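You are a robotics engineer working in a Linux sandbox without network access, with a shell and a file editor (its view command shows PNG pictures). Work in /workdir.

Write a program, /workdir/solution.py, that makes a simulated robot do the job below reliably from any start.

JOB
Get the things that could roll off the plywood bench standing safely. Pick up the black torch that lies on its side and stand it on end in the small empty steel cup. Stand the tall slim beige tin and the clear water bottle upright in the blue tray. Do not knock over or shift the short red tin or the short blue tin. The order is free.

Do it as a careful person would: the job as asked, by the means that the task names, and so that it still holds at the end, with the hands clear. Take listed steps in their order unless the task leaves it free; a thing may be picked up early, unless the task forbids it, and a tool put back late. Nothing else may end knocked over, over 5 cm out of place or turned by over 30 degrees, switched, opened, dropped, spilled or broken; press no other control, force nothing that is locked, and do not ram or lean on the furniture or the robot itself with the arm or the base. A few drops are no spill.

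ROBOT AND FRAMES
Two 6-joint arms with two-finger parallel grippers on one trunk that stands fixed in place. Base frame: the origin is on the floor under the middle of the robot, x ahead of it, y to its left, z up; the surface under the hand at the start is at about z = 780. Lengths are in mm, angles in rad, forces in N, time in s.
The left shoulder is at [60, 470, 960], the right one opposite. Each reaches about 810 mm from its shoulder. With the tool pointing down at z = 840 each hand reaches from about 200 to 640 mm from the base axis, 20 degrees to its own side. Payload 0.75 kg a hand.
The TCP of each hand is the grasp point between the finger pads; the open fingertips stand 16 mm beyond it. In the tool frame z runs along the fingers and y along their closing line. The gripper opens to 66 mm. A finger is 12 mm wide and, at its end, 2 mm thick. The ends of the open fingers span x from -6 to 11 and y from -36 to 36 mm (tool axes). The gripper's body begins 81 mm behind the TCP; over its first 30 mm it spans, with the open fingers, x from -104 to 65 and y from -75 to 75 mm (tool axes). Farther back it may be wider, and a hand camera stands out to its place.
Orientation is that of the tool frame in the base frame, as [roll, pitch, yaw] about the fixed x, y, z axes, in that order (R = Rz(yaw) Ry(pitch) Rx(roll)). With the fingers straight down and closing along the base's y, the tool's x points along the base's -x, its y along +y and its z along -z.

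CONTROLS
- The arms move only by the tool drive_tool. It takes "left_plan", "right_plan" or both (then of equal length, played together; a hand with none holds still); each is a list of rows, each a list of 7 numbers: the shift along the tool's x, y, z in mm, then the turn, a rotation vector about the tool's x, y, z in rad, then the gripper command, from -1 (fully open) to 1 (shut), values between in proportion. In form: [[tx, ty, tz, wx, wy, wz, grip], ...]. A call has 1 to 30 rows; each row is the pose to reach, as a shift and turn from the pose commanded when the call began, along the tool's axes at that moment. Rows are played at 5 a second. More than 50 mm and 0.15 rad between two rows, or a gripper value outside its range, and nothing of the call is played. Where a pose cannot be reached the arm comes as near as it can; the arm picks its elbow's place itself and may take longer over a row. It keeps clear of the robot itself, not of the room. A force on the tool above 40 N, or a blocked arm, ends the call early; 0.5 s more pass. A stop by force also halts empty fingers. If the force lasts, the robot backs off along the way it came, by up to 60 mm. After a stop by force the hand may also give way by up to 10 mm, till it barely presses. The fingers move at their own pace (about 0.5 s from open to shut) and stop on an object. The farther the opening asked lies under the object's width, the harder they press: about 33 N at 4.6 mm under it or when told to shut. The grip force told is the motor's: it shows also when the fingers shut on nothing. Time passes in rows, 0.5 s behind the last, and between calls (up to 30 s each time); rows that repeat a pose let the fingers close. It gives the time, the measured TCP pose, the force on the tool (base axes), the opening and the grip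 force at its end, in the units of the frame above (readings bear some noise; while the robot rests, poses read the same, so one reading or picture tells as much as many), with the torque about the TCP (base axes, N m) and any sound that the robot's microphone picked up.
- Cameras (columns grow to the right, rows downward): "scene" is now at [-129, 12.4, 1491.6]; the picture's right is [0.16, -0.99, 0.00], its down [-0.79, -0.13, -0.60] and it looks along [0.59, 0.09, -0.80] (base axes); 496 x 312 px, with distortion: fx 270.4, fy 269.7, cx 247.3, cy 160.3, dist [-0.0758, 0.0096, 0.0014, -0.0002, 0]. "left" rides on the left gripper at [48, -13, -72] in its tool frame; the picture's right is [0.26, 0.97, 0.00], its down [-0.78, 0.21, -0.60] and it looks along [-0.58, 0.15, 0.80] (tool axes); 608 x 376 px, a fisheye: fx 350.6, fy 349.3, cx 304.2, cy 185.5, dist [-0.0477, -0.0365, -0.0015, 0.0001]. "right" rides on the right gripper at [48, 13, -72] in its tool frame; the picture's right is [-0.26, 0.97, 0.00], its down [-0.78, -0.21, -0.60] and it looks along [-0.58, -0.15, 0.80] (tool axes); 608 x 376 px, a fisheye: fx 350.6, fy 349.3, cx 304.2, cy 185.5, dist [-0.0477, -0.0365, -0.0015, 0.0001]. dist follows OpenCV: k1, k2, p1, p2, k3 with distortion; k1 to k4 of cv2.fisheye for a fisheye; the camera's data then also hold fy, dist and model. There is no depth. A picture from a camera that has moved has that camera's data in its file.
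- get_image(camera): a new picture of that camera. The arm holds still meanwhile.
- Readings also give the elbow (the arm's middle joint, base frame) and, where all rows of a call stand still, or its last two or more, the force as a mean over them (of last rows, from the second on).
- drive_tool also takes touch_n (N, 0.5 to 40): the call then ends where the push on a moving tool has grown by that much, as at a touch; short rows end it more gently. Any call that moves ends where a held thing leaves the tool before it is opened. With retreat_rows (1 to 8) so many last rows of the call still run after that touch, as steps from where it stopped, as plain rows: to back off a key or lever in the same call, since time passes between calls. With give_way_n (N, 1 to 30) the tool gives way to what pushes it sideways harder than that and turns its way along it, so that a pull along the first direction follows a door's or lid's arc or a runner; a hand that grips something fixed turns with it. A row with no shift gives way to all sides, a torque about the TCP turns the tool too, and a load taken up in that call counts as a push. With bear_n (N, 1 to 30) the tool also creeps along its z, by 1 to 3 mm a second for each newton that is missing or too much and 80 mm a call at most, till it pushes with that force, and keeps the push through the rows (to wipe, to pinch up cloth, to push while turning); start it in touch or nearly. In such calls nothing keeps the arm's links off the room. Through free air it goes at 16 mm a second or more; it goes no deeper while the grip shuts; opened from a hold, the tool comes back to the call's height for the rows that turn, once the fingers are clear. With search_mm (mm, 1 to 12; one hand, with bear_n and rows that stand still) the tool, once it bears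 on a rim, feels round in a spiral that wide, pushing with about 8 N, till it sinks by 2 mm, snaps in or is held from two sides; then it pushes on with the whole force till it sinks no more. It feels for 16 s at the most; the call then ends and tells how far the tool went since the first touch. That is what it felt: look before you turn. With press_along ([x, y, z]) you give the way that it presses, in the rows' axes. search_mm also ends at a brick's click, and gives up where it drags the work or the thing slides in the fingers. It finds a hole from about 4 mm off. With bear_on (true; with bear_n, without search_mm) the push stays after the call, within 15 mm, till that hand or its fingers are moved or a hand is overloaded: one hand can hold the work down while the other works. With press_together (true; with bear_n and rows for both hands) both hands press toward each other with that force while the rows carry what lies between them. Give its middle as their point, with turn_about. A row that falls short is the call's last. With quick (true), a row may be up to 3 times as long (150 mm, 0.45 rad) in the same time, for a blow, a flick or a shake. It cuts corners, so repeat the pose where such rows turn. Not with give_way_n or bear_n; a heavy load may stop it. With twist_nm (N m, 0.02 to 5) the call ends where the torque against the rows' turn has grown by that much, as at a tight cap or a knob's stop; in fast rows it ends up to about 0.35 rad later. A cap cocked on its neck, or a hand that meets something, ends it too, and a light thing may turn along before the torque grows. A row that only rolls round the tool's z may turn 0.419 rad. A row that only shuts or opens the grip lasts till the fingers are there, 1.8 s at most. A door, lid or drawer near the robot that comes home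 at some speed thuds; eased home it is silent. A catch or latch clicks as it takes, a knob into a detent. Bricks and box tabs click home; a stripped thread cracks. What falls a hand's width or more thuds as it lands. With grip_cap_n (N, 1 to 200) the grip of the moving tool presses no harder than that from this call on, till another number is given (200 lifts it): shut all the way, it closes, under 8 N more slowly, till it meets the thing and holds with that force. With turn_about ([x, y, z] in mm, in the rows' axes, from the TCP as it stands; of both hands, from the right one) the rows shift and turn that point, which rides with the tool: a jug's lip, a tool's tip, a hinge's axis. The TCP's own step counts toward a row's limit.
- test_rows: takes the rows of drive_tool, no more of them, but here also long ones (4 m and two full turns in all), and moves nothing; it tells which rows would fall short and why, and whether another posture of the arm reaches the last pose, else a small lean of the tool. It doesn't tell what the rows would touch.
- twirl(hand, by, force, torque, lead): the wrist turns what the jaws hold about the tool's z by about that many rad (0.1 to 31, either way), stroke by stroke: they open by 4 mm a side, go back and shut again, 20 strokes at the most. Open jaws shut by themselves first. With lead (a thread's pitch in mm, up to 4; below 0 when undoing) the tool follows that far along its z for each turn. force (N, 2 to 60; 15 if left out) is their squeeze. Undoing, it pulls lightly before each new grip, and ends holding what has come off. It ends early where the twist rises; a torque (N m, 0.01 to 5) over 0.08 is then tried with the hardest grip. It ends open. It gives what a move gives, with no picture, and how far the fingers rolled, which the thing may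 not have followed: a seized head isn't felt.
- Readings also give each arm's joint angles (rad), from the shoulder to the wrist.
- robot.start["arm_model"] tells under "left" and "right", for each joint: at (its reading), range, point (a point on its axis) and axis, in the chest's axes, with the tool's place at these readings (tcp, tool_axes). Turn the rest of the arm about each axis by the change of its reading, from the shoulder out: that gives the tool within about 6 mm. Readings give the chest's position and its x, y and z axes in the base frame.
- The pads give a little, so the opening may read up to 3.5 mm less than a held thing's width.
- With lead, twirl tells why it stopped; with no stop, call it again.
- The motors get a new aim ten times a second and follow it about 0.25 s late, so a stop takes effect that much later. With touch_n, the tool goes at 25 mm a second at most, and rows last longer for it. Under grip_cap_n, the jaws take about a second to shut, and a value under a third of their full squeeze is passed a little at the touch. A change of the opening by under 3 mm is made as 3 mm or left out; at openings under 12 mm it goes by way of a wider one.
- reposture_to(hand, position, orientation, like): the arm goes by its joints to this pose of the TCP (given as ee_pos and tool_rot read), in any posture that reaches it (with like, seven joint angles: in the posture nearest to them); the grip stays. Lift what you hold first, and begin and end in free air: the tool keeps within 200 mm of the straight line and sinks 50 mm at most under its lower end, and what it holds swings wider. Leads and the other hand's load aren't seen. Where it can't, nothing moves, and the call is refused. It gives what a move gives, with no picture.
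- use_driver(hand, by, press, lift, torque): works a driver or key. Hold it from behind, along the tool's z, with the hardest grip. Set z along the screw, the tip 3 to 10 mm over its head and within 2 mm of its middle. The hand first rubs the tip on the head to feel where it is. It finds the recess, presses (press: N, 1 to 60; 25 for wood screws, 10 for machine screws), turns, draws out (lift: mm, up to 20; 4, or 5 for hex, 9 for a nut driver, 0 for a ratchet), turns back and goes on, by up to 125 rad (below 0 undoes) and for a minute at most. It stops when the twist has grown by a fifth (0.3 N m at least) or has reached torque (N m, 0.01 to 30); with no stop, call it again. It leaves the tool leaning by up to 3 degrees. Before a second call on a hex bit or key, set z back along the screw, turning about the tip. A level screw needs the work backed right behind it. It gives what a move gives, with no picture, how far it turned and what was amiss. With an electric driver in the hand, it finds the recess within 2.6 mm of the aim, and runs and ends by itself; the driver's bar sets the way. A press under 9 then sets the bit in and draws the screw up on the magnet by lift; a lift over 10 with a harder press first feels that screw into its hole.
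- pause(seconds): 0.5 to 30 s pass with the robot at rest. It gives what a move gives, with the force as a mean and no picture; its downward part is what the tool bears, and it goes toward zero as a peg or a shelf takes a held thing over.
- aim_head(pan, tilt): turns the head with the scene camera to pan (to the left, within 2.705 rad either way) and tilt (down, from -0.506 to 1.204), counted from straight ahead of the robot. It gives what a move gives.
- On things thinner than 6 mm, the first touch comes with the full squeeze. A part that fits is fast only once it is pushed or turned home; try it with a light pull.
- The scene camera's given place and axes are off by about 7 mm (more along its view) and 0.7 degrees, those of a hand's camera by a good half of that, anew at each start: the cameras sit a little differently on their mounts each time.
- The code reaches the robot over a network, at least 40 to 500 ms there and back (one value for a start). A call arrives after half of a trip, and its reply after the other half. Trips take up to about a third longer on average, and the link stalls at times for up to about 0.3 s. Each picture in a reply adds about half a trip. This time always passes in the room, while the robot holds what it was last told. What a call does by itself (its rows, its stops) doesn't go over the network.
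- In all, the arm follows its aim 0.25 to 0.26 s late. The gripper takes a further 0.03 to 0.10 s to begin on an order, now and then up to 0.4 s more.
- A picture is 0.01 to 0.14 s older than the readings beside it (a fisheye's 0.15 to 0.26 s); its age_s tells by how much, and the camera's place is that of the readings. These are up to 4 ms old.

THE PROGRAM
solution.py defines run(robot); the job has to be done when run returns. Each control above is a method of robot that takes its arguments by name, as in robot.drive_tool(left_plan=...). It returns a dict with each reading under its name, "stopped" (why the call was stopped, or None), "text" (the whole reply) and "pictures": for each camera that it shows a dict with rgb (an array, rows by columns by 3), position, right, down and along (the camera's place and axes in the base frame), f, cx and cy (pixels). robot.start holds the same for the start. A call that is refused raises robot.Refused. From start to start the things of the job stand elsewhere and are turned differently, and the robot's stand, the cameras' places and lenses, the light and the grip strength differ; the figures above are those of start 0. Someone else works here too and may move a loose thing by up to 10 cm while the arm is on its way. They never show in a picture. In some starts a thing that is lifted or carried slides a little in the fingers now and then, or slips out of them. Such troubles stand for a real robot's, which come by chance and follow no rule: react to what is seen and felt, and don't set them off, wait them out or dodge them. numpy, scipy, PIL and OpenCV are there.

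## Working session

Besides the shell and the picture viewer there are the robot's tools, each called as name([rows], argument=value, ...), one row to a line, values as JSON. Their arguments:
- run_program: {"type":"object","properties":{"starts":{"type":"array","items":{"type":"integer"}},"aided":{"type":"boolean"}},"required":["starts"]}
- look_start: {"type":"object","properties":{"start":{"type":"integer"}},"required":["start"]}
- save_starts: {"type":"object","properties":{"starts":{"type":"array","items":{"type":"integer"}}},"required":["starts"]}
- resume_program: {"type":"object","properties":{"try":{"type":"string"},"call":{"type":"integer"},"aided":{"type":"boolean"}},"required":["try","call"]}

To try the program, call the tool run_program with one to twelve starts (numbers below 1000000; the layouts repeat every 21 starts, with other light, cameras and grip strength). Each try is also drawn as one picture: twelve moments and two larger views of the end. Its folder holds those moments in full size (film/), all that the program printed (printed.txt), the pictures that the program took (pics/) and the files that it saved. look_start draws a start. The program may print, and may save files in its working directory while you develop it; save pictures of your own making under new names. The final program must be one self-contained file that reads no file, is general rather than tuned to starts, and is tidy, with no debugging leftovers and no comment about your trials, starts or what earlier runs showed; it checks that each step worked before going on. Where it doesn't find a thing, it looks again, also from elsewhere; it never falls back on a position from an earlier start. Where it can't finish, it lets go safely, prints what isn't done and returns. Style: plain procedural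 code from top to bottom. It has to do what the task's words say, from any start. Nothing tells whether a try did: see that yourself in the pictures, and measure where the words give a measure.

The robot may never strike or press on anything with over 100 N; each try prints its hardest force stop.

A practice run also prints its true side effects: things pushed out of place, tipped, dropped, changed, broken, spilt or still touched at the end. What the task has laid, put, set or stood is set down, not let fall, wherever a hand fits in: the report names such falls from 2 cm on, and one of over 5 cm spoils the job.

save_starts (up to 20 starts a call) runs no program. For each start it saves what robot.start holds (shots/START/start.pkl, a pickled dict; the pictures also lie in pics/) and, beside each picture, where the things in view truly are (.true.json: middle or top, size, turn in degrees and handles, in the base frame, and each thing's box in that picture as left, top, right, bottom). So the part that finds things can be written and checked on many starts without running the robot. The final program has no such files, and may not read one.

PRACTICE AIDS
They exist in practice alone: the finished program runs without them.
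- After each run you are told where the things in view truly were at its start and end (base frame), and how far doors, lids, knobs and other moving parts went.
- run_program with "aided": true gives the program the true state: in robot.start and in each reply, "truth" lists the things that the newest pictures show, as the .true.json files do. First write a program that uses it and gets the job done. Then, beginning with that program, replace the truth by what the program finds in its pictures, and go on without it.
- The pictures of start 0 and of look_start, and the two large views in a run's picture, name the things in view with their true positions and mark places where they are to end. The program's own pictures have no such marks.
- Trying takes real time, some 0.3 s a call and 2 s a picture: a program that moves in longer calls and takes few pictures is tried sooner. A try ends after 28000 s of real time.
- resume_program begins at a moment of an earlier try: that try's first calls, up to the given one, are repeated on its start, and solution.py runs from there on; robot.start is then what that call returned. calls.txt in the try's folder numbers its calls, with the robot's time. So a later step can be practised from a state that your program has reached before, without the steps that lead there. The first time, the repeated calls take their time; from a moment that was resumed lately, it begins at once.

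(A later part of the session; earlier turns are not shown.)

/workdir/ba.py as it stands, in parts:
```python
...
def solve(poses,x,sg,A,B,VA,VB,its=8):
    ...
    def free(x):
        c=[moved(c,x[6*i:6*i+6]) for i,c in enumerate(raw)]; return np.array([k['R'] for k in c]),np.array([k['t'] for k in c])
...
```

View /workdir/v/a.png

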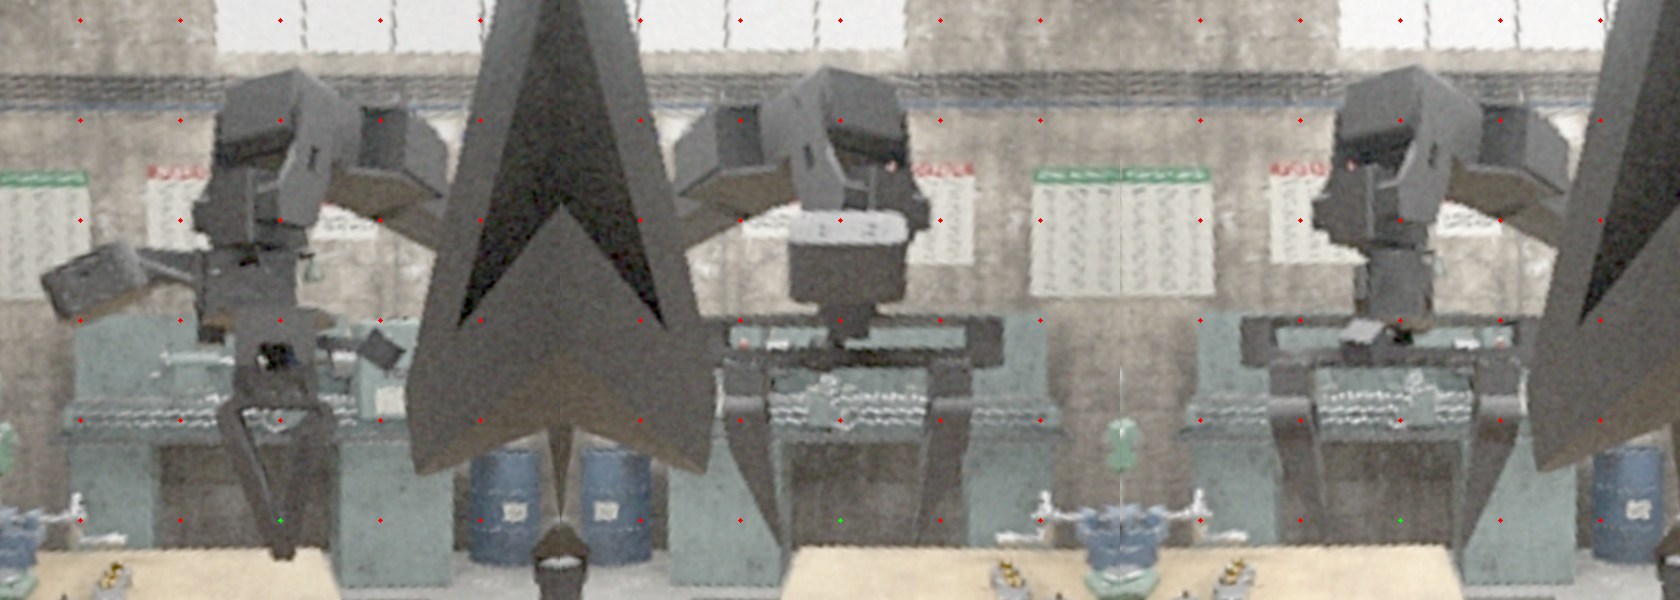

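```bash
mkdir -p /workdir/src; cd /workdir; cat > src/1_base.py <<'E'
"""Stand the torch in the steel cup, and the tall tin and the water bottle in the blue tray.

The arms are first calibrated against the scene camera by means of the marks on the bench.
Things are found by fitting their outlines to the pictures. Each one is then moved along a
path checked for clearance, with a look before every grasp and release, and the bench is
surveyed again until all three are seen standing in their places. Lengths are in mm.
"""
import itertools
from types import SimpleNamespace

import cv2
import numpy as np
from scipy.spatial.transform import Rotation

BENCH = 780.0
UP = np.array([0.0, 0.0, 1.0])
SIDE = {"left": 1, "right": -1}
OPENING = 66.0


# ---------------------------------------------------------------- geometry

def unit(v):
    return v / (np.linalg.norm(v, axis=-1, keepdims=True) + 1e-9)


def turn(rotvec):
    return Rotation.from_rotvec(rotvec).as_matrix()


def rotvec_of(R):
    return Rotation.from_matrix(R).as_rotvec()


def rot_z(a):
    c, s = np.cos(a), np.sin(a)
    return np.array([[c, -s, 0], [s, c, 0], [0, 0, 1.0]])


def rot_y(a):
    c, s = np.cos(a), np.sin(a)
    return np.array([[c, 0, s], [0, 1.0, 0], [-s, 0, c]])


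def compose(a, b):
    """Poses are pairs (position, rotation matrix); b is given in the frame of a."""
    return a[0] + a[1] @ b[0], a[1] @ b[1]


def inverse(pose):
    return -pose[1].T @ pose[0], pose[1].T


def shifted(pose, by):
    return pose[0] + by, pose[1]


def lean(pose):
    """Angle in degrees between the z axis of a pose and the vertical."""
    return np.degrees(np.arccos(np.clip(pose[1][2, 2], -1, 1)))


# ---------------------------------------------------------------- arm kinematics

UPPER_ARM = np.array([60.0, 0.0, 300.0])
FOREARM = 300.0
HAND = 200.0

# An arm's calibration: joint offsets, turn and shift of its base, turn and shift of its camera.
OFFSETS, BASE_TURN, BASE_SHIFT = slice(0, 6), slice(6, 9), slice(9, 12)
CAMERA_TURN, CAMERA_SHIFT = slice(12, 15), slice(15, 18)
ARM_SPREAD = np.repeat([0.01, 0.05, 0.005, 9.0, 0.007, 5.0], 3)


def shoulder(hand):
    return np.array([60.0, 470.0 * SIDE[hand], 960.0])


def forward(hand, q):
    """Nominal tool pose for six joint angles."""
    s = SIDE[hand]
    R = rot_z(-s * q[0]) @ rot_y(q[1])
    elbow = shoulder(hand) + R @ UPPER_ARM
    R = R @ rot_y(q[2])
    wrist = elbow + R[:, 2] * FOREARM
    R = R @ rot_z(-s * q[3]) @ rot_y(q[4]) @ rot_z(-s * q[5])
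    return wrist + R[:, 2] * HAND, R


def backward(hand, pose):
    """The two sets of joint angles (wrist bent either way) for a nominal pose, or none."""
    s = SIDE[hand]
    w = pose[0] - pose[1][:, 2] * HAND - shoulder(hand)
    upper, crook = np.linalg.norm(UPPER_ARM), np.arctan2(UPPER_ARM[0], UPPER_ARM[2])
    cosine = (w @ w - upper ** 2 - FOREARM ** 2) / (2 * upper * FOREARM)
    if abs(cosine) > 1:
        return []
    bend = np.arccos(cosine)
    heading = np.arctan2(w[1], w[0])
    pitch = np.arctan2(np.hypot(w[0], w[1]), w[2])
    pitch -= np.arctan2(FOREARM * np.sin(bend), upper + FOREARM * cosine)
    M = (rot_z(heading) @ rot_y(pitch + bend)).T @ pose[1]
    return [np.array([-s * heading, pitch - crook, bend + crook,
                      -s * np.arctan2(g * M[1, 2], g * M[0, 2]),
                      g * np.arccos(np.clip(M[2, 2], -1, 1)),
                      -s * np.arctan2(g * M[2, 1], -g * M[2, 0])]) for g in (1, -1)]


def base_error(hand, cal):
    R = turn(cal[BASE_TURN])
    return shoulder(hand) - R @ shoulder(hand) + cal[BASE_SHIFT], R


def tool_pose(hand, q, cal):
    """Where the tool truly is at these joint readings."""
    return compose(base_error(hand, cal), forward(hand, q + cal[OFFSETS]))


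def joints_of(reading, hand):
    return np.array(reading[hand + "_joint angles"], float)[[0, 1, 3, 4, 5, 6]]

E
cat > src/2_camera.py <<'E'

# ---------------------------------------------------------------- cameras

# Outline of one open fingertip in the tool frame, and the corners of what a finger hides.
FINGERTIP = np.array([[12.2, 54.1, -15], [6.7, 34.45, 19.5], [-4.05, 34.4, 19.5], [-20.6, 39.1, -25]])
FINGER_HULL = np.vstack([FINGERTIP, [[-30, 41, -55], [0, 75, -70], [26, 62, -52], [19, 61, -38]]])


def given_pose(picture):
    u, _, vt = np.linalg.svd(np.array([picture[k] for k in ("right", "down", "along")], float).T)
    return np.array(picture["position"], float), u @ vt


def make_view(picture, pose):
    """A picture with its lens data, gradients and colours measured against the plywood."""
    view = SimpleNamespace(pose=pose, fisheye=picture.get("model") == "fisheye", fields={},
                           focal=np.array([picture["f"], picture["fy"]]),
                           centre=np.array([picture["cx"], picture["cy"]]),
                           dist=np.array(picture["dist"], float))
    smooth = cv2.GaussianBlur(picture["rgb"].astype(np.float32), (0, 0), 0.9) + 6
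    r, g, b = cv2.split(smooth)
    light, warm, tint = (r + g + b) / 3, np.log(r / b), np.log(g * g / (r * b))
    woody = (warm > 0.2) & (warm < 1.0) & (abs(tint - 0.1) < 0.25) & (light > 70)
    if woody.sum() < 500:
        woody = light > 0
    level = np.percentile(light[woody], 60)
    view.light = light = light / level
    warm, tint = warm - np.median(warm[woody]), tint - np.median(tint[woody])
    grey = ramp(warm, -0.18, -0.36) * ramp(warm, -1.15, -0.85) * ramp(tint, -0.45, -0.3)
    view.colour = {
        "wood": (abs(warm) < 0.28) & (abs(tint) < 0.14) & (light > 0.45),
        "grey": grey * ramp(light, 0.25, 0.45),
        "dark": ramp(light, 0.85, 0.65) * ramp(warm, -0.05, -0.25) * ramp(warm, -1.15, -0.85),
        "white": ramp(warm, -0.18, -0.36) * ramp(light, 0.7, 0.95),
        "blue": ramp(warm, -0.75, -1.0),
    }
    channels = np.dstack([light, (r - b) / level, (2 * g - r - b) / level]).astype(np.float32)
    gx, gy = (cv2.Sobel(channels, cv2.CV_32F, *d, scale=0.125) for d in ((1, 0), (0, 1)))
    view.tensor = np.dstack([(gx * gx).sum(2), (gx * gy).sum(2), (gy * gy).sum(2)])
    view.free = np.zeros(light.shape, np.uint8)
    view.free[3:-3, 3:-3] = 1
    return view


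def ramp(x, zero, one):
    return np.clip((x - zero) / (one - zero), 0, 1)


def to_pixels(view, local):
    """Pixels of points given in the camera's own frame."""
    x, y, z, d = local[..., 0], local[..., 1], local[..., 2], view.dist.tolist()
    if view.fisheye:
        r = np.sqrt(x * x + y * y) + 1e-6
        angle = np.minimum(np.arctan2(r, z), 1.3)
        a2 = angle * angle
        scale = angle * (1 + a2 * (d[0] + a2 * (d[1] + a2 * (d[2] + a2 * d[3])))) / r
        u, v = x * scale, y * scale
    else:
        x, y = x / np.maximum(z, 1), y / np.maximum(z, 1)
        r2 = np.minimum(x * x + y * y, 3)
        k = 1 + r2 * (d[0] + r2 * (d[1] + r2 * d[4]))
        u = x * k + 2 * d[2] * x * y + d[3] * (r2 + 2 * x * x)
        v = y * k + d[2] * (r2 + 2 * y * y) + 2 * d[3] * x * y
    return (np.stack([u, v], -1) * view.focal + view.centre).astype(np.float32)


def project(view, points, pose=None):
    position, R = pose or view.pose
    return to_pixels(view, (points - position) @ R)


def sample(image, pixels, mode=cv2.INTER_LINEAR):
    """Values of an image at a two-dimensional array of pixels; zero outside it."""
    return cv2.remap(image, np.ascontiguousarray(pixels, np.float32), None, mode)


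def hide_fingers(view, mount, width):
    for s in (1, -1):
        corners = (FINGER_HULL - [0, (OPENING - width) / 2, 0]) * [1, s, 1]
        rim = np.linspace(corners, np.roll(corners, -1, 0), 6, axis=1).reshape(-1, 3)
        polygon = [project(view, rim, mount).astype(np.int32)]
        cv2.fillPoly(view.free, polygon, 0)
        cv2.polylines(view.free, polygon, True, 0, 9)


def hide_balls(view, centres, radii):
    local = (centres - view.pose[0]) @ view.pose[1]
    sizes = view.focal[0] * radii / np.maximum(local[:, 2], 1)
    for (u, v), size, depth in zip(to_pixels(view, local), sizes, local[:, 2]):
        if depth > 60:
            cv2.circle(view.free, (int(u), int(v)), int(size + 2), 0, -1)

E
cat > src/3_calib.py <<'E'

# ---------------------------------------------------------------- calibration

SCENE_SPREAD = np.repeat([0.012, 7.0], 3)


def nudged(pose, rotvec, shift):
    return pose[0] + shift, turn(rotvec) @ pose[1]


def camera_mount(nominal, cal):
    return nudged(nominal, cal[CAMERA_TURN], cal[CAMERA_SHIFT])


def mount_from_fingertips(views, nominal):
    """Shift of a hand's camera on its mount, from where its pictures show the open fingertips."""
    image = np.mean([np.log(v.light + 0.06) for v in views], 0).astype(np.float32)
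    gradient = np.dstack([cv2.Sobel(image, cv2.CV_32F, *d) for d in ((1, 0), (0, 1))])
    edge = np.linspace(FINGERTIP[:-1], FINGERTIP[1:], 12, axis=1)[:, 1:-1]
    along = np.repeat(unit(np.diff(FINGERTIP, axis=0)), 10, 0)
    mirror = np.repeat([[1, 1, 1], [1, -1, 1]], 30, 0)
    points, along = np.tile(edge.reshape(-1, 3), (2, 1)) * mirror, np.tile(along, (2, 1)) * mirror
    d = unit(project(views[0], points + along, nominal) - project(views[0], points, nominal))
    outward = np.c_[-d[:, 1], d[:, 0]] * mirror[:, 1:2]
    shift = np.zeros(3)
    for step, count in ((1.0, 18), (0.4, 5), (0.1, 5)):
        steps = np.arange(-count, count + 1) * step
        shifts = shift + np.array(list(itertools.product(steps, repeat=3)))
        shifts = shifts[np.linalg.norm(shifts - shift, axis=1) <= count * step]
        field = cv2.GaussianBlur(gradient, (0, 0), max(0.5, 2 * step))
        contrast = (sample(field, project(views[0], points - shifts[:, None], nominal)) * outward).sum(2)
        shift = shifts[np.tanh(contrast).mean(1).argmax()]
    return shift


def bench_map(view, pose, cell):
    """The marks on the plywood as seen from above, where they can be seen, and the map's grid."""
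    x, y = np.meshgrid(np.arange(200, 800, cell), np.arange(-640, 640, cell), indexing="ij")
    grid = np.dstack([x, y, np.full_like(x, BENCH)])
    pixels, sight = project(view, grid, pose), unit(grid - pose[0])
    bare = cv2.erode(view.colour["wood"].astype(np.uint8), np.ones((5, 5), np.uint8)) * view.free
    mask = sample(bare, pixels, cv2.INTER_NEAREST) * (sight @ pose[1][:, 2] > 0.5) * (sight[..., 2] < -0.4)
    mask = mask.astype(np.float32)
    image = sample(np.log(view.light).astype(np.float32), pixels) * mask
    fine, broad = (cv2.GaussianBlur(image, (0, 0), s / cell) / (cv2.GaussianBlur(mask, (0, 0), s / cell) + 1e-4)
                   for s in (2.5 if view.fisheye else 1.2, 9.0))
    return np.clip(fine - broad, -0.12, 0.06) * mask, mask, grid


def match_patches(seen, reference, half, reach):
    """Pairs of bench points at which two maps show the same marks."""
    (a, mask_a, grid), (b, mask_b, _) = seen, reference
    cell, margin = grid[1, 0, 0] - grid[0, 0, 0], half + reach
    b, mask_b = np.pad(b, reach), np.pad(mask_b, reach)
    offsets, pairs = np.arange(-half, half + 1), []
    for i, j in itertools.product(*(range(half, n - half, half * 2 // 3) for n in a.shape)):
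        patch = np.s_[i - half:i + half + 1, j - half:j + half + 1]
        window = np.s_[i - half:i + margin + reach + 1, j - half:j + margin + reach + 1]
        if mask_a[patch].mean() < 0.7 or mask_b[window].mean() < 0.4:
            continue
        score = cv2.matchTemplate(b[window], a[patch], cv2.TM_CCOEFF_NORMED)
        y, x = np.unravel_index(score.argmax(), score.shape)
        if score[y, x] < 0.55 or min(x, y) == 0 or max(x, y) == 2 * reach:
            continue
        n = score[y - 1:y + 2, x - 1:x + 2]
        cross = (n[0, 2] + n[2, 0] - n[2, 2] - n[0, 0]) / 4
        curvature = np.array([[2 * n[1, 1] - n[2, 1] - n[0, 1], cross], [cross, 2 * n[1, 1] - n[1, 2] - n[1, 0]]])
        if np.linalg.eigvalsh(curvature)[0] < 0.004 * cell ** 2:
            continue
        peak = np.linalg.solve(curvature, [n[2, 1] - n[0, 1], n[1, 2] - n[1, 0]]) / 2 + [y - reach, x - reach]
        energy = a[patch] ** 2 / (a[patch] ** 2).sum()
        point = grid[i, j] + cell * np.array([energy.sum(1) @ offsets, energy.sum(0) @ offsets, 0])
        pairs.append([point, point + cell * np.r_[peak, 0]])
    return np.array(pairs).reshape(-1, 2, 3)


def on_bench(pose, rays):
    rays = rays @ pose[1].T
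    return pose[0][:2] + rays[:, :2] * ((BENCH - pose[0][2]) / rays[:, 2:])


def solve_calibration(scene, shots, mounts):
    """Fit the errors of the scene camera and both arms so that all pictures agree on the bench.

    shots are (hand, joint readings, view). Returns the scene camera's pose, each arm's
    calibration, and for each arm how many of its pictures came to agree with the scene picture.
    """
    part = {"left": slice(6, 24), "right": slice(24, 42)}
    prior, spread = np.zeros(42), np.r_[SCENE_SPREAD, ARM_SPREAD, ARM_SPREAD]
    for hand in SIDE:
        views = [view for h, _, view in shots if h == hand]
        prior[part[hand]][CAMERA_SHIFT] = mount_from_fingertips(views, mounts[hand])
        spread[part[hand]][CAMERA_SHIFT] = 0.2
        for view in views:
            hide_fingers(view, camera_mount(mounts[hand], prior[part[hand]]), OPENING)

    def poses(x):
        return nudged(scene.pose, x[:3], x[3:6]), [
            compose(tool_pose(h, q, x[part[h]]), camera_mount(mounts[h], x[part[h]])) for h, q, _ in shots]

    def misses(x):
        above, cameras = poses(x)
        gaps = [on_bench(c, own) - on_bench(above, other) for c, (own, other) in zip(cameras, rays)]
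        return np.vstack(gaps) * (scene.pose[0][2] - BENCH) / (above[0][2] - BENCH)

    x = prior.copy()
    for cell, half, reach, scales in ((3.0, 14, 24, (40, 25, 15, 10, 6, 4, 3)), (3.0, 12, 6, (6, 4, 2, 2)),
                                      (1.5, 18, 4, (2, 1, 1)), (1.5, 18, 3, (1, 0.7, 0.7))):
        above, cameras = poses(x)
        reference, rays = bench_map(scene, above, cell), []
        for (_, _, view), camera in zip(shots, cameras):
            pairs = match_patches(bench_map(view, camera, cell), reference, half, reach)
            rays.append(((pairs[:, 0] - camera[0]) @ camera[1], (pairs[:, 1] - above[0]) @ above[1]))
        for scale in scales:
            miss = misses(x)
            weight = 0.5 / (scale + (miss ** 2).sum(1, keepdims=True) / scale)
            J = np.array([((misses(x + step * 1e-3) - miss) * weight).ravel() * 1e3 for step in np.diag(spread)])
            x -= spread * np.linalg.solve(J @ J.T + np.eye(42), J @ (miss * weight).ravel() + (x - prior) / spread)
    close = np.split(np.linalg.norm(misses(x), axis=1) < 1.5, np.cumsum([len(r[0]) for r in rays])[:-1])
    agreeing = {hand: sum(h == hand and c.sum() > max(25, 0.4 * len(c)) for (h, _, _), c in zip(shots, close))
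                for hand in SIDE}
    return poses(x)[0], {hand: x[part[hand]] for hand in SIDE}, agreeing

E
cat > dev.py <<'E'
import glob,pickle,json,time,sys,os
for f in sorted(glob.glob('/workdir/src/*.py')): exec(compile(open(f).read(),f,'exec'))
np.set_printoptions(suppress=True,linewidth=170,precision=2)
def start(s): return pickle.load(open(f'/workdir/shots/{s}/start.pkl','rb'))
def truth(s):
    T={}
    for cc in ['scene','left','right']:
        for t in json.load(open(f'/workdir/shots/{s%21}/pics/000_{cc}.true.json'))['things']: T[t['name']]=t
    return T
def save(n,rgb): cv2.imwrite('/workdir/v/'+n+'.png',rgb[...,::-1])
def tile(ims,cols):
    H=max(i.shape[0] for i in ims);W=max(i.shape[1] for i in ims); rows=(len(ims)+cols-1)//cols
    M=np.zeros((rows*H,cols*W,3),np.uint8)
    for k,i in enumerate(ims):
        r,c=divmod(k,cols); M[r*H:r*H+i.shape[0],c*W:c*W+i.shape[1]]=i
    return M
def nominal_mounts(d):
    return {h:compose(inverse((np.array(d[h+'_ee_pos']),Rotation.from_euler('xyz',d[h+'_tool_rot']).as_matrix())),given_pose(d['pictures'][h])) for h in SIDE}
def load_run(d):
    s=int(d.split('start')[1]); log=pickle.load(open(d+'/log.pkl','rb')); out=[]
    for n,k,r in log:
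        if 'left_ee_pos' in r: last=r
        for c,p in r['pictures'].items():
            v=make_view(p,given_pose(p)); v.rgb=p['rgb']; out.append((c,None if c=='scene' else joints_of(last,c),v))
    return s,out
E
cat > t1.py <<'E'
from dev import *
for d in sorted(glob.glob('runs/00[34]*')):
    s,V=load_run(d); shots=[v for v in V if v[0]!='scene']; M=nominal_mounts(start(s)); t=time.time()
    sp,cal,ok=solve_calibration(V[0][2],shots,M); print(s,ok,round(time.time()-t,1),sp[0]-V[0][2].pose[0])
    for h in SIDE: c=cal[h]; print('  ',np.degrees(c[:9]),c[9:12],np.degrees(c[12:15]),c[15:]+M[h][0])
    for h,q,v in shots: v.pose=compose(tool_pose(h,q,cal[h]),camera_mount(M[h],cal[h]))
    V[0][2].pose=sp
    pickle.dump([V[0]]+shots,open(d+'/views.pkl','wb'))
save('a',tile([v.rgb//(2-v.free[...,None])+np.uint8([0,60,0])*(1-v.free[...,None]) for h,q,v in shots[:2]],2))
E
python3 t1.py
```

```text
0 {'left': np.int64(9), 'right': np.int64(10)} 8.0 [  5.81  -0.46 -12.09]
   [-0.41 -0.33 -0.1   1.55 -3.19  0.64  0.08  0.41  0.1 ] [-9.74  0.47  1.07] [ 0.05 -0.04 -0.64] [ 54.95 -11.35 -77.71]
   [-0.47 -0.46  0.77  1.16 -0.46 -0.3   0.17 -0.03 -0.12] [ 0.13  0.29 -0.62] [-0.24 -0.31  0.37] [ 47.58  15.15 -74.93]
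1 {'left': np.int64(6), 'right': np.int64(7)} 6.2 [ 1.48 -0.25 -4.61]
   [-0.68 -0.4   0.55  3.46 -0.69 -1.16  0.18  0.02  0.17] [1.45 3.43 3.04] [-0.5   0.04 -0.07] [ 42.83 -12.27 -67.35]
   [-0.67 -0.53 -0.28  1.63 -0.09  2.63  0.08  0.62 -0.17] [-3.9  -3.01  1.22] [0.02 0.42 0.14] [ 49.01  19.11 -71.69]
11 {'left': np.int64(7), 'right': np.int64(5)} 6.5 [-0.89 -2.08 -1.15]
   [ 0.48 -0.03  0.05 -2.1   0.56  1.29  0.16  0.5  -0.12] [1.14 1.57 2.49] [ 0.14 -0.39 -0.36] [ 47.52 -13.67 -68.08]
   [ 0.16  0.25  0.37 -1.02  0.77 -1.77 -0.05 -0.53  0.04] [0.32 1.87 0.6 ] [ 0.31  0.12 -0.5 ] [ 57.18  10.72 -78.79]
18 {'left': np.int64(7), 'right': np.int64(7)} 6.3 [-1.15  1.13  3.85]
   [ 0.63  0.86 -0.36 -2.57 -2.39 -2.11  0.04 -0.32 -0.16] [-9.95 -0.91  1.24] [-0.52  0.02  0.18] [ 52.8  -10.56 -73.13]
   [ 0.06  0.09  0.16  0.58  3.5   0.72  0.12 -0.19  0.01] [11.86 -0.96 -0.66] [-0.06 -0.09  0.34] [ 44.62  15.5  -70.01]
19 {'left': np.int64(6), 'right': np.int64(5)} 6.4 [-6.3   0.35  9.36]
   [-0.12 -0.23  0.02  0.04 -0.85  2.21 -0.16  0.3   0.03] [-0.22  2.05  0.54] [-0.18  0.27 -0.19] [ 48.53  -8.92 -69.05]
   [-0.72  0.81 -0.25  3.2   1.59 -0.22  0.47 -0.38 -0.18] [10.63 -2.63  0.75] [ 0.24 -0.28 -0.03] [ 48.89  13.11 -78.16]
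4 {'left': np.int64(6), 'right': np.int64(4)} 5.9 [ 2.15  1.36 -3.37]
   [ 0.14 -0.11  0.49  0.55 -0.67  6.05  0.14 -0.15 -0.03] [-3.31 -1.98  1.66] [-0.29  0.06 -0.45] [ 47.28 -10.61 -74.67]
   [ 0.37  0.77  0.85 -2.56  1.09  3.25 -0.3  -1.05  0.09] [-0.24 -0.27  2.79] [-0.64  0.27  0.32] [ 42.68  16.75 -74.53]
8 {'left': np.int64(6), 'right': np.int64(7)} 6.4 [-0.78 -2.    4.54]
   [ 0.57 -0.34  0.27 -0.33 -1.63 -2.01  0.1   0.12 -0.14] [3.68 0.88 0.76] [-0.52 -0.13 -0.28] [ 52.26 -14.09 -67.56]
   [ 1.08  0.13 -0.07 -5.2  -0.39  0.04 -0.48 -0.21  0.27] [-2.38  2.43  0.11] [ 0.39  0.13 -0.24] [ 48.18  12.09 -67.2 ]
```

View /workdir/v/a.png

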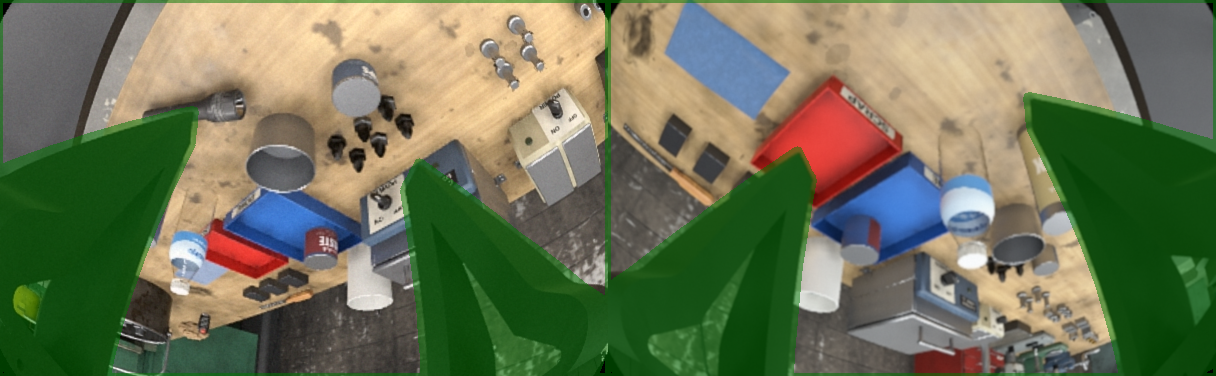

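```bash
cd /workdir; python3 - <<'E'
s=open('src/3_calib.py').read()
s=s.replace("""    return nudged(nominal, cal[CAMERA_TURN], cal[CAMERA_SHIFT])
""","""    \"\"\"The camera in the tool frame. It turns about the fingertips, which fix its shift.\"\"\"
    R, tips = turn(cal[CAMERA_TURN]), UP * FINGERTIP[1, 2]
    return tips + R @ (nominal[0] + cal[CAMERA_SHIFT] - tips), R @ nominal[1]
""")
open('src/3_calib.py','w').write(s)
E
cat > src/4_find.py <<'E'

# ---------------------------------------------------------------- finding things

# A thing's frame has its origin in the middle of the end it stands on, and z along its axis.
# walls: (height, radius) at both ends of a stretch whose flanks show in a picture.
# rings: (height, radius, slopes in degrees of the normals of the faces that meet there).
# spots: (height, radius, slope of the normal, colour).
FOOT, BAND, LID, OPEN = (-90, 0), (0, 0), (0, 90), (-90, 90)
SHAPES = {
    "torch": dict(
        height=167, radius=22, walls=[(0, 21.7, 38, 21.7), (42, 21, 60, 14.5), (64, 14.2, 167, 14.2)],
        rings=[(0, 21.5, FOOT), (167, 14, LID)],
        spots=[(8, 21, 0, "dark"), (48, 18, 0, "dark"), (90, 14, 0, "dark"), (125, 14, 0, "dark"), (158, 14, 0, "dark")]),
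    "tin": dict(
        height=170, radius=21, walls=[(0, 21, 170, 21)], rings=[(0, 21, FOOT), (170, 21, LID)],
        spots=[(170, 12, 90, "grey"), (0, 12, -90, "grey")]),
    "bottle": dict(
        height=206, radius=32, walls=[(103, 32, 134, 32), (136, 31.5, 156, 25.5), (194, 16, 206, 16)],
        rings=[(103, 32, BAND), (120, 32, BAND), (156, 25.5, OPEN), (206, 15.7, LID)],
        spots=[(111, 32, 0, "blue"), (128, 32, 0, "white"), (146, 28, 15, "white"), (205, 8, 80, "white")]),
    "cup": dict(
        height=70, radius=50, walls=[(0, 47, 70, 49)], rings=[(0, 47, FOOT), (70, 48.5, OPEN)],
        spots=[(70, 30, 90, "grey"), (70, -30, 90, "grey")]),
    "blue tin": dict(
        height=50, radius=29, walls=[(0, 29, 50, 29)], rings=[(0, 29, FOOT), (50, 29, LID)],
        spots=[(50, 16, 90, "grey"), (50, -16, 90, "grey")]),
    "red tin": dict(
        height=70, radius=34, walls=[(0, 34, 70, 34)], rings=[(0, 34, FOOT), (70, 34, LID)],
        spots=[(70, 20, 90, "grey"), (70, -20, 90, "grey")]),
}
TRAY = np.array([120.0, 85.0, 35.0])
FLOOR = {"tray": 3.0, "cup": 4.0}


def round_outline(shape, eye, spacing):
    """Edge points of a round thing, their directions and whether they show, for eyes in its frame."""
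    eye = eye.astype(np.float32)
    away, above = np.hypot(eye[:, :1], eye[:, 1:2]) + 1e-3, eye[:, 2:]
    facing = np.arctan2(eye[:, 1:2], eye[:, :1])
    points, directions, shown = [], [], []
    for h0, r0, h1, r1 in shape["walls"]:
        count = max(1, round((h1 - h0) / spacing))
        h, r = (np.float32(a + (b - a) * (np.arange(count) + 0.5) / count) for a, b in ((h0, h1), (r0, r1)))
        slope = (r1 - r0) / (h1 - h0)
        cosine = (r0 + slope * (above - h0)) / away
        for side in (1, -1):
            angle = facing + side * np.arccos(np.clip(cosine, -1, 1)) + 0 * h
            c, s = np.cos(angle), np.sin(angle)
            points.append(np.dstack([r * c, r * s, h + 0 * c]))
            directions.append(np.dstack([slope * c, slope * s, 1 + 0 * c]))
            shown.append(abs(cosine + 0 * h) < 0.9)
    for h, r, slopes in shape["rings"]:
        around = np.linspace(0, 2 * np.pi, max(8, round(2 * np.pi * r / spacing)), False, dtype=np.float32)
        c, s = np.cos(facing + around), np.sin(facing + around)
        points.append(np.dstack([r * c, r * s, h + 0 * c]))
        directions.append(np.dstack([-s, c, 0 * c]))
        shown.append(np.any([np.cos(a) * (away * np.cos(around) - r) + np.sin(a) * (above - h) > 0.05 * away
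                             for a in np.radians(slopes)], 0))
    return np.hstack(points), np.hstack(directions), np.hstack(shown)


def outline(name, eye, spacing):
    if name != "tray":
        return round_outline(SHAPES[name], eye, spacing)
    corners = np.array([[1, 1, 1], [-1, 1, 1], [-1, -1, 1], [1, -1, 1]]) * (TRAY - [1, 1, 0])
    sides, count = np.roll(corners, -1, 0) - corners, round(100 / spacing)
    points = (corners[:, None] + sides[:, None] * (np.arange(count)[:, None] + 0.5) / count).reshape(1, -1, 3)
    directions = np.repeat(unit(sides), count, 0)[None]
    foot, outward = points * [1, 1, 0], np.cross(directions, UP)
    shown = ((eye[:, None] - foot) * outward).sum(2) > 0
    points, directions = np.hstack([points, foot]), np.hstack([directions, directions])
    return np.repeat(points, len(eye), 0), np.repeat(directions, len(eye), 0), np.hstack([shown | True, shown])


def colour_spots(name, eye):
    """(points, whether they show, colour) for each patch of a thing that has a known colour."""
    if name == "tray":
        points = np.array(list(itertools.product((-105, -50, 10, 105), (-65, 65), [TRAY[2]])))
        return [(np.repeat(points[None], len(eye), 0), np.ones((len(eye), 1)), "blue")]
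    angle = np.arctan2(eye[:, 1:2], eye[:, :1]) + np.array([-0.6, 0, 0.6])
    spots = []
    for h, r, slope, colour in SHAPES[name]["spots"]:
        points = np.dstack([r * np.cos(angle), r * np.sin(angle), h + 0 * angle])
        normal = np.dstack([np.cos(angle), np.sin(angle), 0 * angle]) * np.cos(np.radians(slope))
        normal = normal + UP * np.sin(np.radians(slope))
        spots.append((points, (unit(eye[:, None] - points) * normal).sum(2) > 0.15, colour))
    return spots


def in_camera(view, positions, rotations):
    """For many poses of a thing: the camera's place in its frame, and a function for its pixels."""
    eye = np.einsum("ni,nij->nj", view.pose[0] - positions, rotations)
    into = np.swapaxes(view.pose[1].T @ rotations, 1, 2).astype(np.float32)
    return eye, lambda points: to_pixels(view, (points - eye[:, None]).astype(np.float32) @ into)


def edge_field(view, blur):
    """Strength and doubled direction of the picture's edges, spread over so many pixels."""
    blur = max(1, round(blur))
    if blur not in view.fields:
        xx, xy, yy = cv2.split(view.tensor)
        field = np.dstack([xx - yy, 2 * xy])
        size = np.linalg.norm(field, axis=2, keepdims=True) + 1e-9
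        field = cv2.GaussianBlur(field / size * np.sqrt(size) / (np.sqrt(size) + 0.025), (0, 0), blur)
        view.fields[blur] = (field * (0.8 + 0.4 * blur)).astype(np.float32)
    return view.fields[blur]


def colour_match(name, views, positions, rotations):
    total, weight = 0.25, 0.5
    for view in views:
        eye, pixels_of = in_camera(view, positions, rotations)
        for points, shown, colour in colour_spots(name, eye):
            pixels = pixels_of(points)
            seen = shown * sample(view.free, pixels, cv2.INTER_NEAREST)
            total = total + (seen * sample(view.colour[colour], pixels)).sum(1)
            weight = weight + seen.sum(1)
    return total / weight


def edge_match(name, views, positions, rotations, step):
    total, weight = 0.0, 8.0
    for view in views:
        eye, pixels_of = in_camera(view, positions, rotations)
        points, directions, shown = outline(name, eye, 14)
        pixels = pixels_of(points)
        dx, dy = np.moveaxis(unit(pixels_of(points + directions) - pixels), 2, 0)
        blur = 0.5 * step * view.focal[0] / np.median(np.linalg.norm(eye - UP * 80, axis=1))
        field = sample(edge_field(view, min(blur, 8)), pixels)
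        seen = shown * sample(view.free, pixels, cv2.INTER_NEAREST)
        total = total + (seen * np.clip(field[..., 0] * (dy * dy - dx * dx) - field[..., 1] * 2 * dx * dy, -0.3, 1)).sum(1)
        weight = weight + seen.sum(1)
    return total / weight


def nearest_edges(name, view, pose, reach):
    """For each outline point in view: point, normal in the picture, pixels to its edge, clearness."""
    eye, pixels_of = in_camera(view, pose[0][None], pose[1][None])
    points, directions, shown = outline(name, eye, 5 if view.fisheye else 7)
    pixels = pixels_of(points)
    along = unit(pixels_of(points + directions) - pixels)[0]
    keep = (shown * sample(view.free, pixels, cv2.INTER_NEAREST))[0] > 0
    if not keep.any():
        return np.zeros((0, 3)), np.zeros((0, 2)), np.zeros(0), np.zeros(0)
    points, pixels, normal = points[0, keep], pixels[0, keep], along[keep, ::-1] * [1, -1]
    reach = max(1.5, reach * view.focal[0] / np.linalg.norm(points - eye, axis=1).mean())
    steps = np.arange(-round(4 * reach) - 1, round(4 * reach) + 2) / 4
    probes = pixels[:, None] + normal[:, None] * steps[:, None]
    xx, xy, yy = np.moveaxis(sample(view.tensor, probes, cv2.INTER_CUBIC), 2, 0)
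    nx, ny = normal[:, :1], normal[:, 1:]
    across = np.maximum(xx * nx * nx + 2 * xy * nx * ny + yy * ny * ny, 1e-12)
    strength = np.sqrt(across)
    clear = strength / (strength + 0.015) * ramp(across / (abs(xx + yy) + 1e-12), 0.7, 0.92)
    clear[:, 1:-1] *= (strength[:, 1:-1] >= strength[:, :-2]) & (strength[:, 1:-1] >= strength[:, 2:])
    clear[:, [0, -1]] = 0
    clear *= sample(view.free, probes, cv2.INTER_NEAREST)
    best = (clear * np.exp(-0.7 * (steps / reach) ** 2)).argmax(1)
    return points, normal, steps[best], clear[np.arange(len(best)), best]


def fit(name, views, pose, frame, spread, reach=6.0):
    """Refine a pose on the pictures' edges and rate it from 0 to 1.

    The thing may turn about and shift along the axes of frame by about spread (rad, mm).
    """
    spread = np.array(spread, float)

    def posed(x):
        x = x * spread
        return compose(frame, compose((x[3:], turn(x[:3])), compose(inverse(frame), pose)))

    x = np.zeros(6)
    for span in (reach, reach, 0.6 * reach, 0.4 * reach, 2.0, 1.5):
        now, trials = posed(x), [posed(x + step * 0.05) for step in np.eye(6)]
        rows, gaps, weights = [], [], []
        for view in views:
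            points, normal, gap, clear = nearest_edges(name, view, now, span)
            pixels = [project(view, points @ R.T + p) for p, R in [now] + trials]
            rows.append(np.array([((other - pixels[0]) * normal).sum(1) / 0.05 for other in pixels[1:]]).T)
            slack = max(1.0, 0.35 * span * view.focal[0] / np.linalg.norm(now[0] + now[1][:, 2] * 100 - view.pose[0]))
            gaps.append(np.c_[gap, np.full(len(gap), slack)])
            weights.append(clear ** 2)
        J, (gap, slack), clear = np.vstack(rows), np.vstack(gaps).T, np.concatenate(weights)
        step = np.zeros(6)
        for _ in range(4):
            weight = clear / (1 + ((gap - J @ step) / slack) ** 2) / slack ** 2
            step = np.linalg.solve(J.T * weight @ J + np.eye(6), J.T @ (weight * gap) - x)
        x += step
    pose = posed(x)
    clear = np.concatenate([nearest_edges(name, view, pose, 1.5)[3] for view in views])
    edges = ramp(clear, 0.15, 0.55).sum() / (len(clear) + 10)
    return pose, edges * (0.4 + 0.6 * colour_match(name, views, pose[0][None], pose[1][None])[0])


def resting_poses(name, area, step, lying):
    """Poses on a grid over area (x from, x to, y from, y to) in which a thing could rest."""
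    x, y = np.meshgrid(np.arange(area[0], area[1], step), np.arange(area[2], area[3], step))
    middles = np.c_[x.ravel(), y.ravel(), np.full(x.size, BENCH)]
    if name == "tray":
        rests = [(np.zeros(3), rot_z(a)) for a in np.radians(np.arange(-90, 90, 5))]
    elif lying:
        shape, droop = SHAPES[name], 0.058 * (name == "torch")
        rest = np.array([-shape["height"] / 2, 0, shape["radius"] + 38 * droop]), rot_y(np.pi / 2 + droop)
        rests = [compose((np.zeros(3), rot_z(a)), rest) for a in np.radians(np.arange(0, 360, 8))]
    else:
        rests = [(np.zeros(3), np.eye(3))]
    return (np.vstack([middles + p for p, _ in rests]), np.repeat([R for _, R in rests], len(middles), 0))


def middle(name, pose):
    return pose[0] + pose[1][:, 2] * (SHAPES[name]["height"] / 2 if name in SHAPES else 0)


def find(name, views, area, lying=False, raised=0.0):
    """The best fitting pose of a thing that rests within area, and its rating."""
    step = 7 if lying or name == "tray" else 4
    positions, rotations = resting_poses(name, area, step, lying)
    positions = positions + UP * raised

    def in_batches(match, *more):
        return np.concatenate([match(name, views, positions[i:i + 4000], rotations[i:i + 4000], *more)
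                               for i in range(0, len(positions), 4000)])

    colours = in_batches(colour_match)
    keep = np.argsort(-colours)[:30000 if name == "tin" else 8000]
    positions, rotations = positions[keep], rotations[keep]
    scores = in_batches(edge_match, step) * (0.4 + 0.6 * colours[keep])
    best = (None, 0.0)
    for _ in range(5):
        k = scores.argmax()
        pose = positions[k], rotations[k]
        spread = [0.01 if lying else 0.002] * 2 + [0.2, 10, 10, 1.5]
        best = max(best, fit(name, views, pose, (middle(name, pose), np.eye(3)), spread, step), key=lambda f: f[1])
        scores[np.linalg.norm(positions - pose[0], axis=1) < 15] = -1
    return best

E
python3 t1.py > /dev/null
cat >> dev.py <<'E'
NAMES={'torch':'torch','tin':'flux tin','bottle':'water bottle','cup':'counting cup','tray':'blue tray','blue tin':'tips tin','red tin':'paste tin'}
def draw(im,view,name,pose,k=1,col=(0,255,0)):
    eye,px=in_camera(view,pose[0][None],pose[1][None]); P,D,S=outline(name,eye,5)
    for u,v in px(P)[S]:
        if abs(u)<2000 and abs(v)<2000: cv2.circle(im,(int((u+.5)*k),int((v+.5)*k)),1,col,-1)
E
cat > t2.py <<'E'
from dev import *
out={}
for d in sorted(glob.glob('runs/004*')):
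    s=int(d.split('start')[1]); V=pickle.load(open(d+'/views.pkl','rb')); T=truth(s); views=[v for h,q,v in V[:3]]; F={}
    line=''
    for n in NAMES:
        t=time.time(); p,q=find(n,views,(230,790,-480,480),n=='torch',3.*(n=='red tin')); F[n]=p
        p1,q1=find(n,views[:1],(230,790,-480,480),n=='torch',3.*(n=='red tin'))
        line+='%s %s %.2f (%s %.2f) %.0fs | '%(n,(middle(n,p)-T[NAMES[n]]['centre'])[:2].round(0),q,np.linalg.norm(p1[0]-p[0]).round(0),q1,time.time()-t)
    print(s,line); pickle.dump(F,open(d+'/found.pkl','wb'))
ims=[]
for i in (1,4,5,6,10,13):
    v=V[i][2]; im=v.rgb.copy()
    for n in F: draw(im,v,n,F[n])
    ims.append(im)
save('a',tile(ims,3))
E
python3 t2.py
```

```text
1 torch [-1. -1.] 0.74 (0.0 0.69) 5s | tin [ 1. -2.] 0.81 (3.0 0.70) 1s | bottle [-1. -2.] 0.65 (3.0 0.66) 1s | cup [0. 0.] 0.84 (3.0 0.77) 0s | tray [-1. -2.] 0.74 (5.0 0.69) 1s | blue tin [ 2. -0.] 0.79 (1.0 0.61) 0s | red tin [ 1. -2.] 0.75 (4.0 0.65) 0s | 
11 torch [-2.  2.] 0.52 (0.0 0.68) 5s | tin [ 0. -1.] 0.75 (4.0 0.65) 1s | bottle [-1. -0.] 0.64 (1.0 0.48) 1s | cup [-1.  1.] 0.74 (3.0 0.81) 0s | tray [-3. -1.] 0.68 (3.0 0.59) 1s | blue tin [1. 1.] 0.81 (2.0 0.76) 0s | red tin [ 0. -1.] 0.78 (2.0 0.66) 0s | 
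18 torch [-0.  2.] 0.72 (4.0 0.73) 5s | tin [-0.  1.] 0.72 (1.0 0.56) 1s | bottle [-1.  1.] 0.65 (2.0 0.64) 1s | cup [-1.  2.] 0.68 (2.0 0.67) 0s | tray [-2.  2.] 0.61 (2.0 0.47) 1s | blue tin [-2.  2.] 0.88 (0.0 0.76) 0s | red tin [-1.  3.] 0.78 (1.0 0.70) 0s | 
19 torch [7. 0.] 0.55 (4.0 0.66) 5s | tin [6. 2.] 0.83 (2.0 0.73) 1s | bottle [6. 2.] 0.71 (3.0 0.56) 1s | cup [4. 2.] 0.87 (2.0 0.80) 0s | tray [3. 3.] 0.72 (2.0 0.72) 1s | blue tin [4. 2.] 0.78 (0.0 0.79) 0s | red tin [5. 3.] 0.76 (2.0 0.67) 0s | 
4 torch [-8. -4.] 0.78 (1.0 0.69) 5s | tin [-6. -4.] 0.70 (0.0 0.70) 1s | bottle [-7. -4.] 0.70 (2.0 0.66) 1s | cup [-6. -5.] 0.79 (2.0 0.63) 0s | tray [-8. -8.] 0.67 (4.0 0.68) 1s | blue tin [-3. -6.] 0.87 (2.0 0.77) 0s | red tin [-6. -8.] 0.77 (3.0 0.67) 0s | 
8 torch [ 1. -3.] 0.62 (3.0 0.69) 5s | tin [ 3. -2.] 0.76 (9.0 0.63) 1s | bottle [ 2. -2.] 0.70 (2.0 0.64) 1s | cup [ 3. -1.] 0.86 (2.0 0.81) 0s | tray [-0. -4.] 0.59 (3.0 0.51) 1s | blue tin [ 5. -2.] 0.77 (0.0 0.77) 0s | red tin [ 3. -5.] 0.76 (3.0 0.66) 0s | 
```

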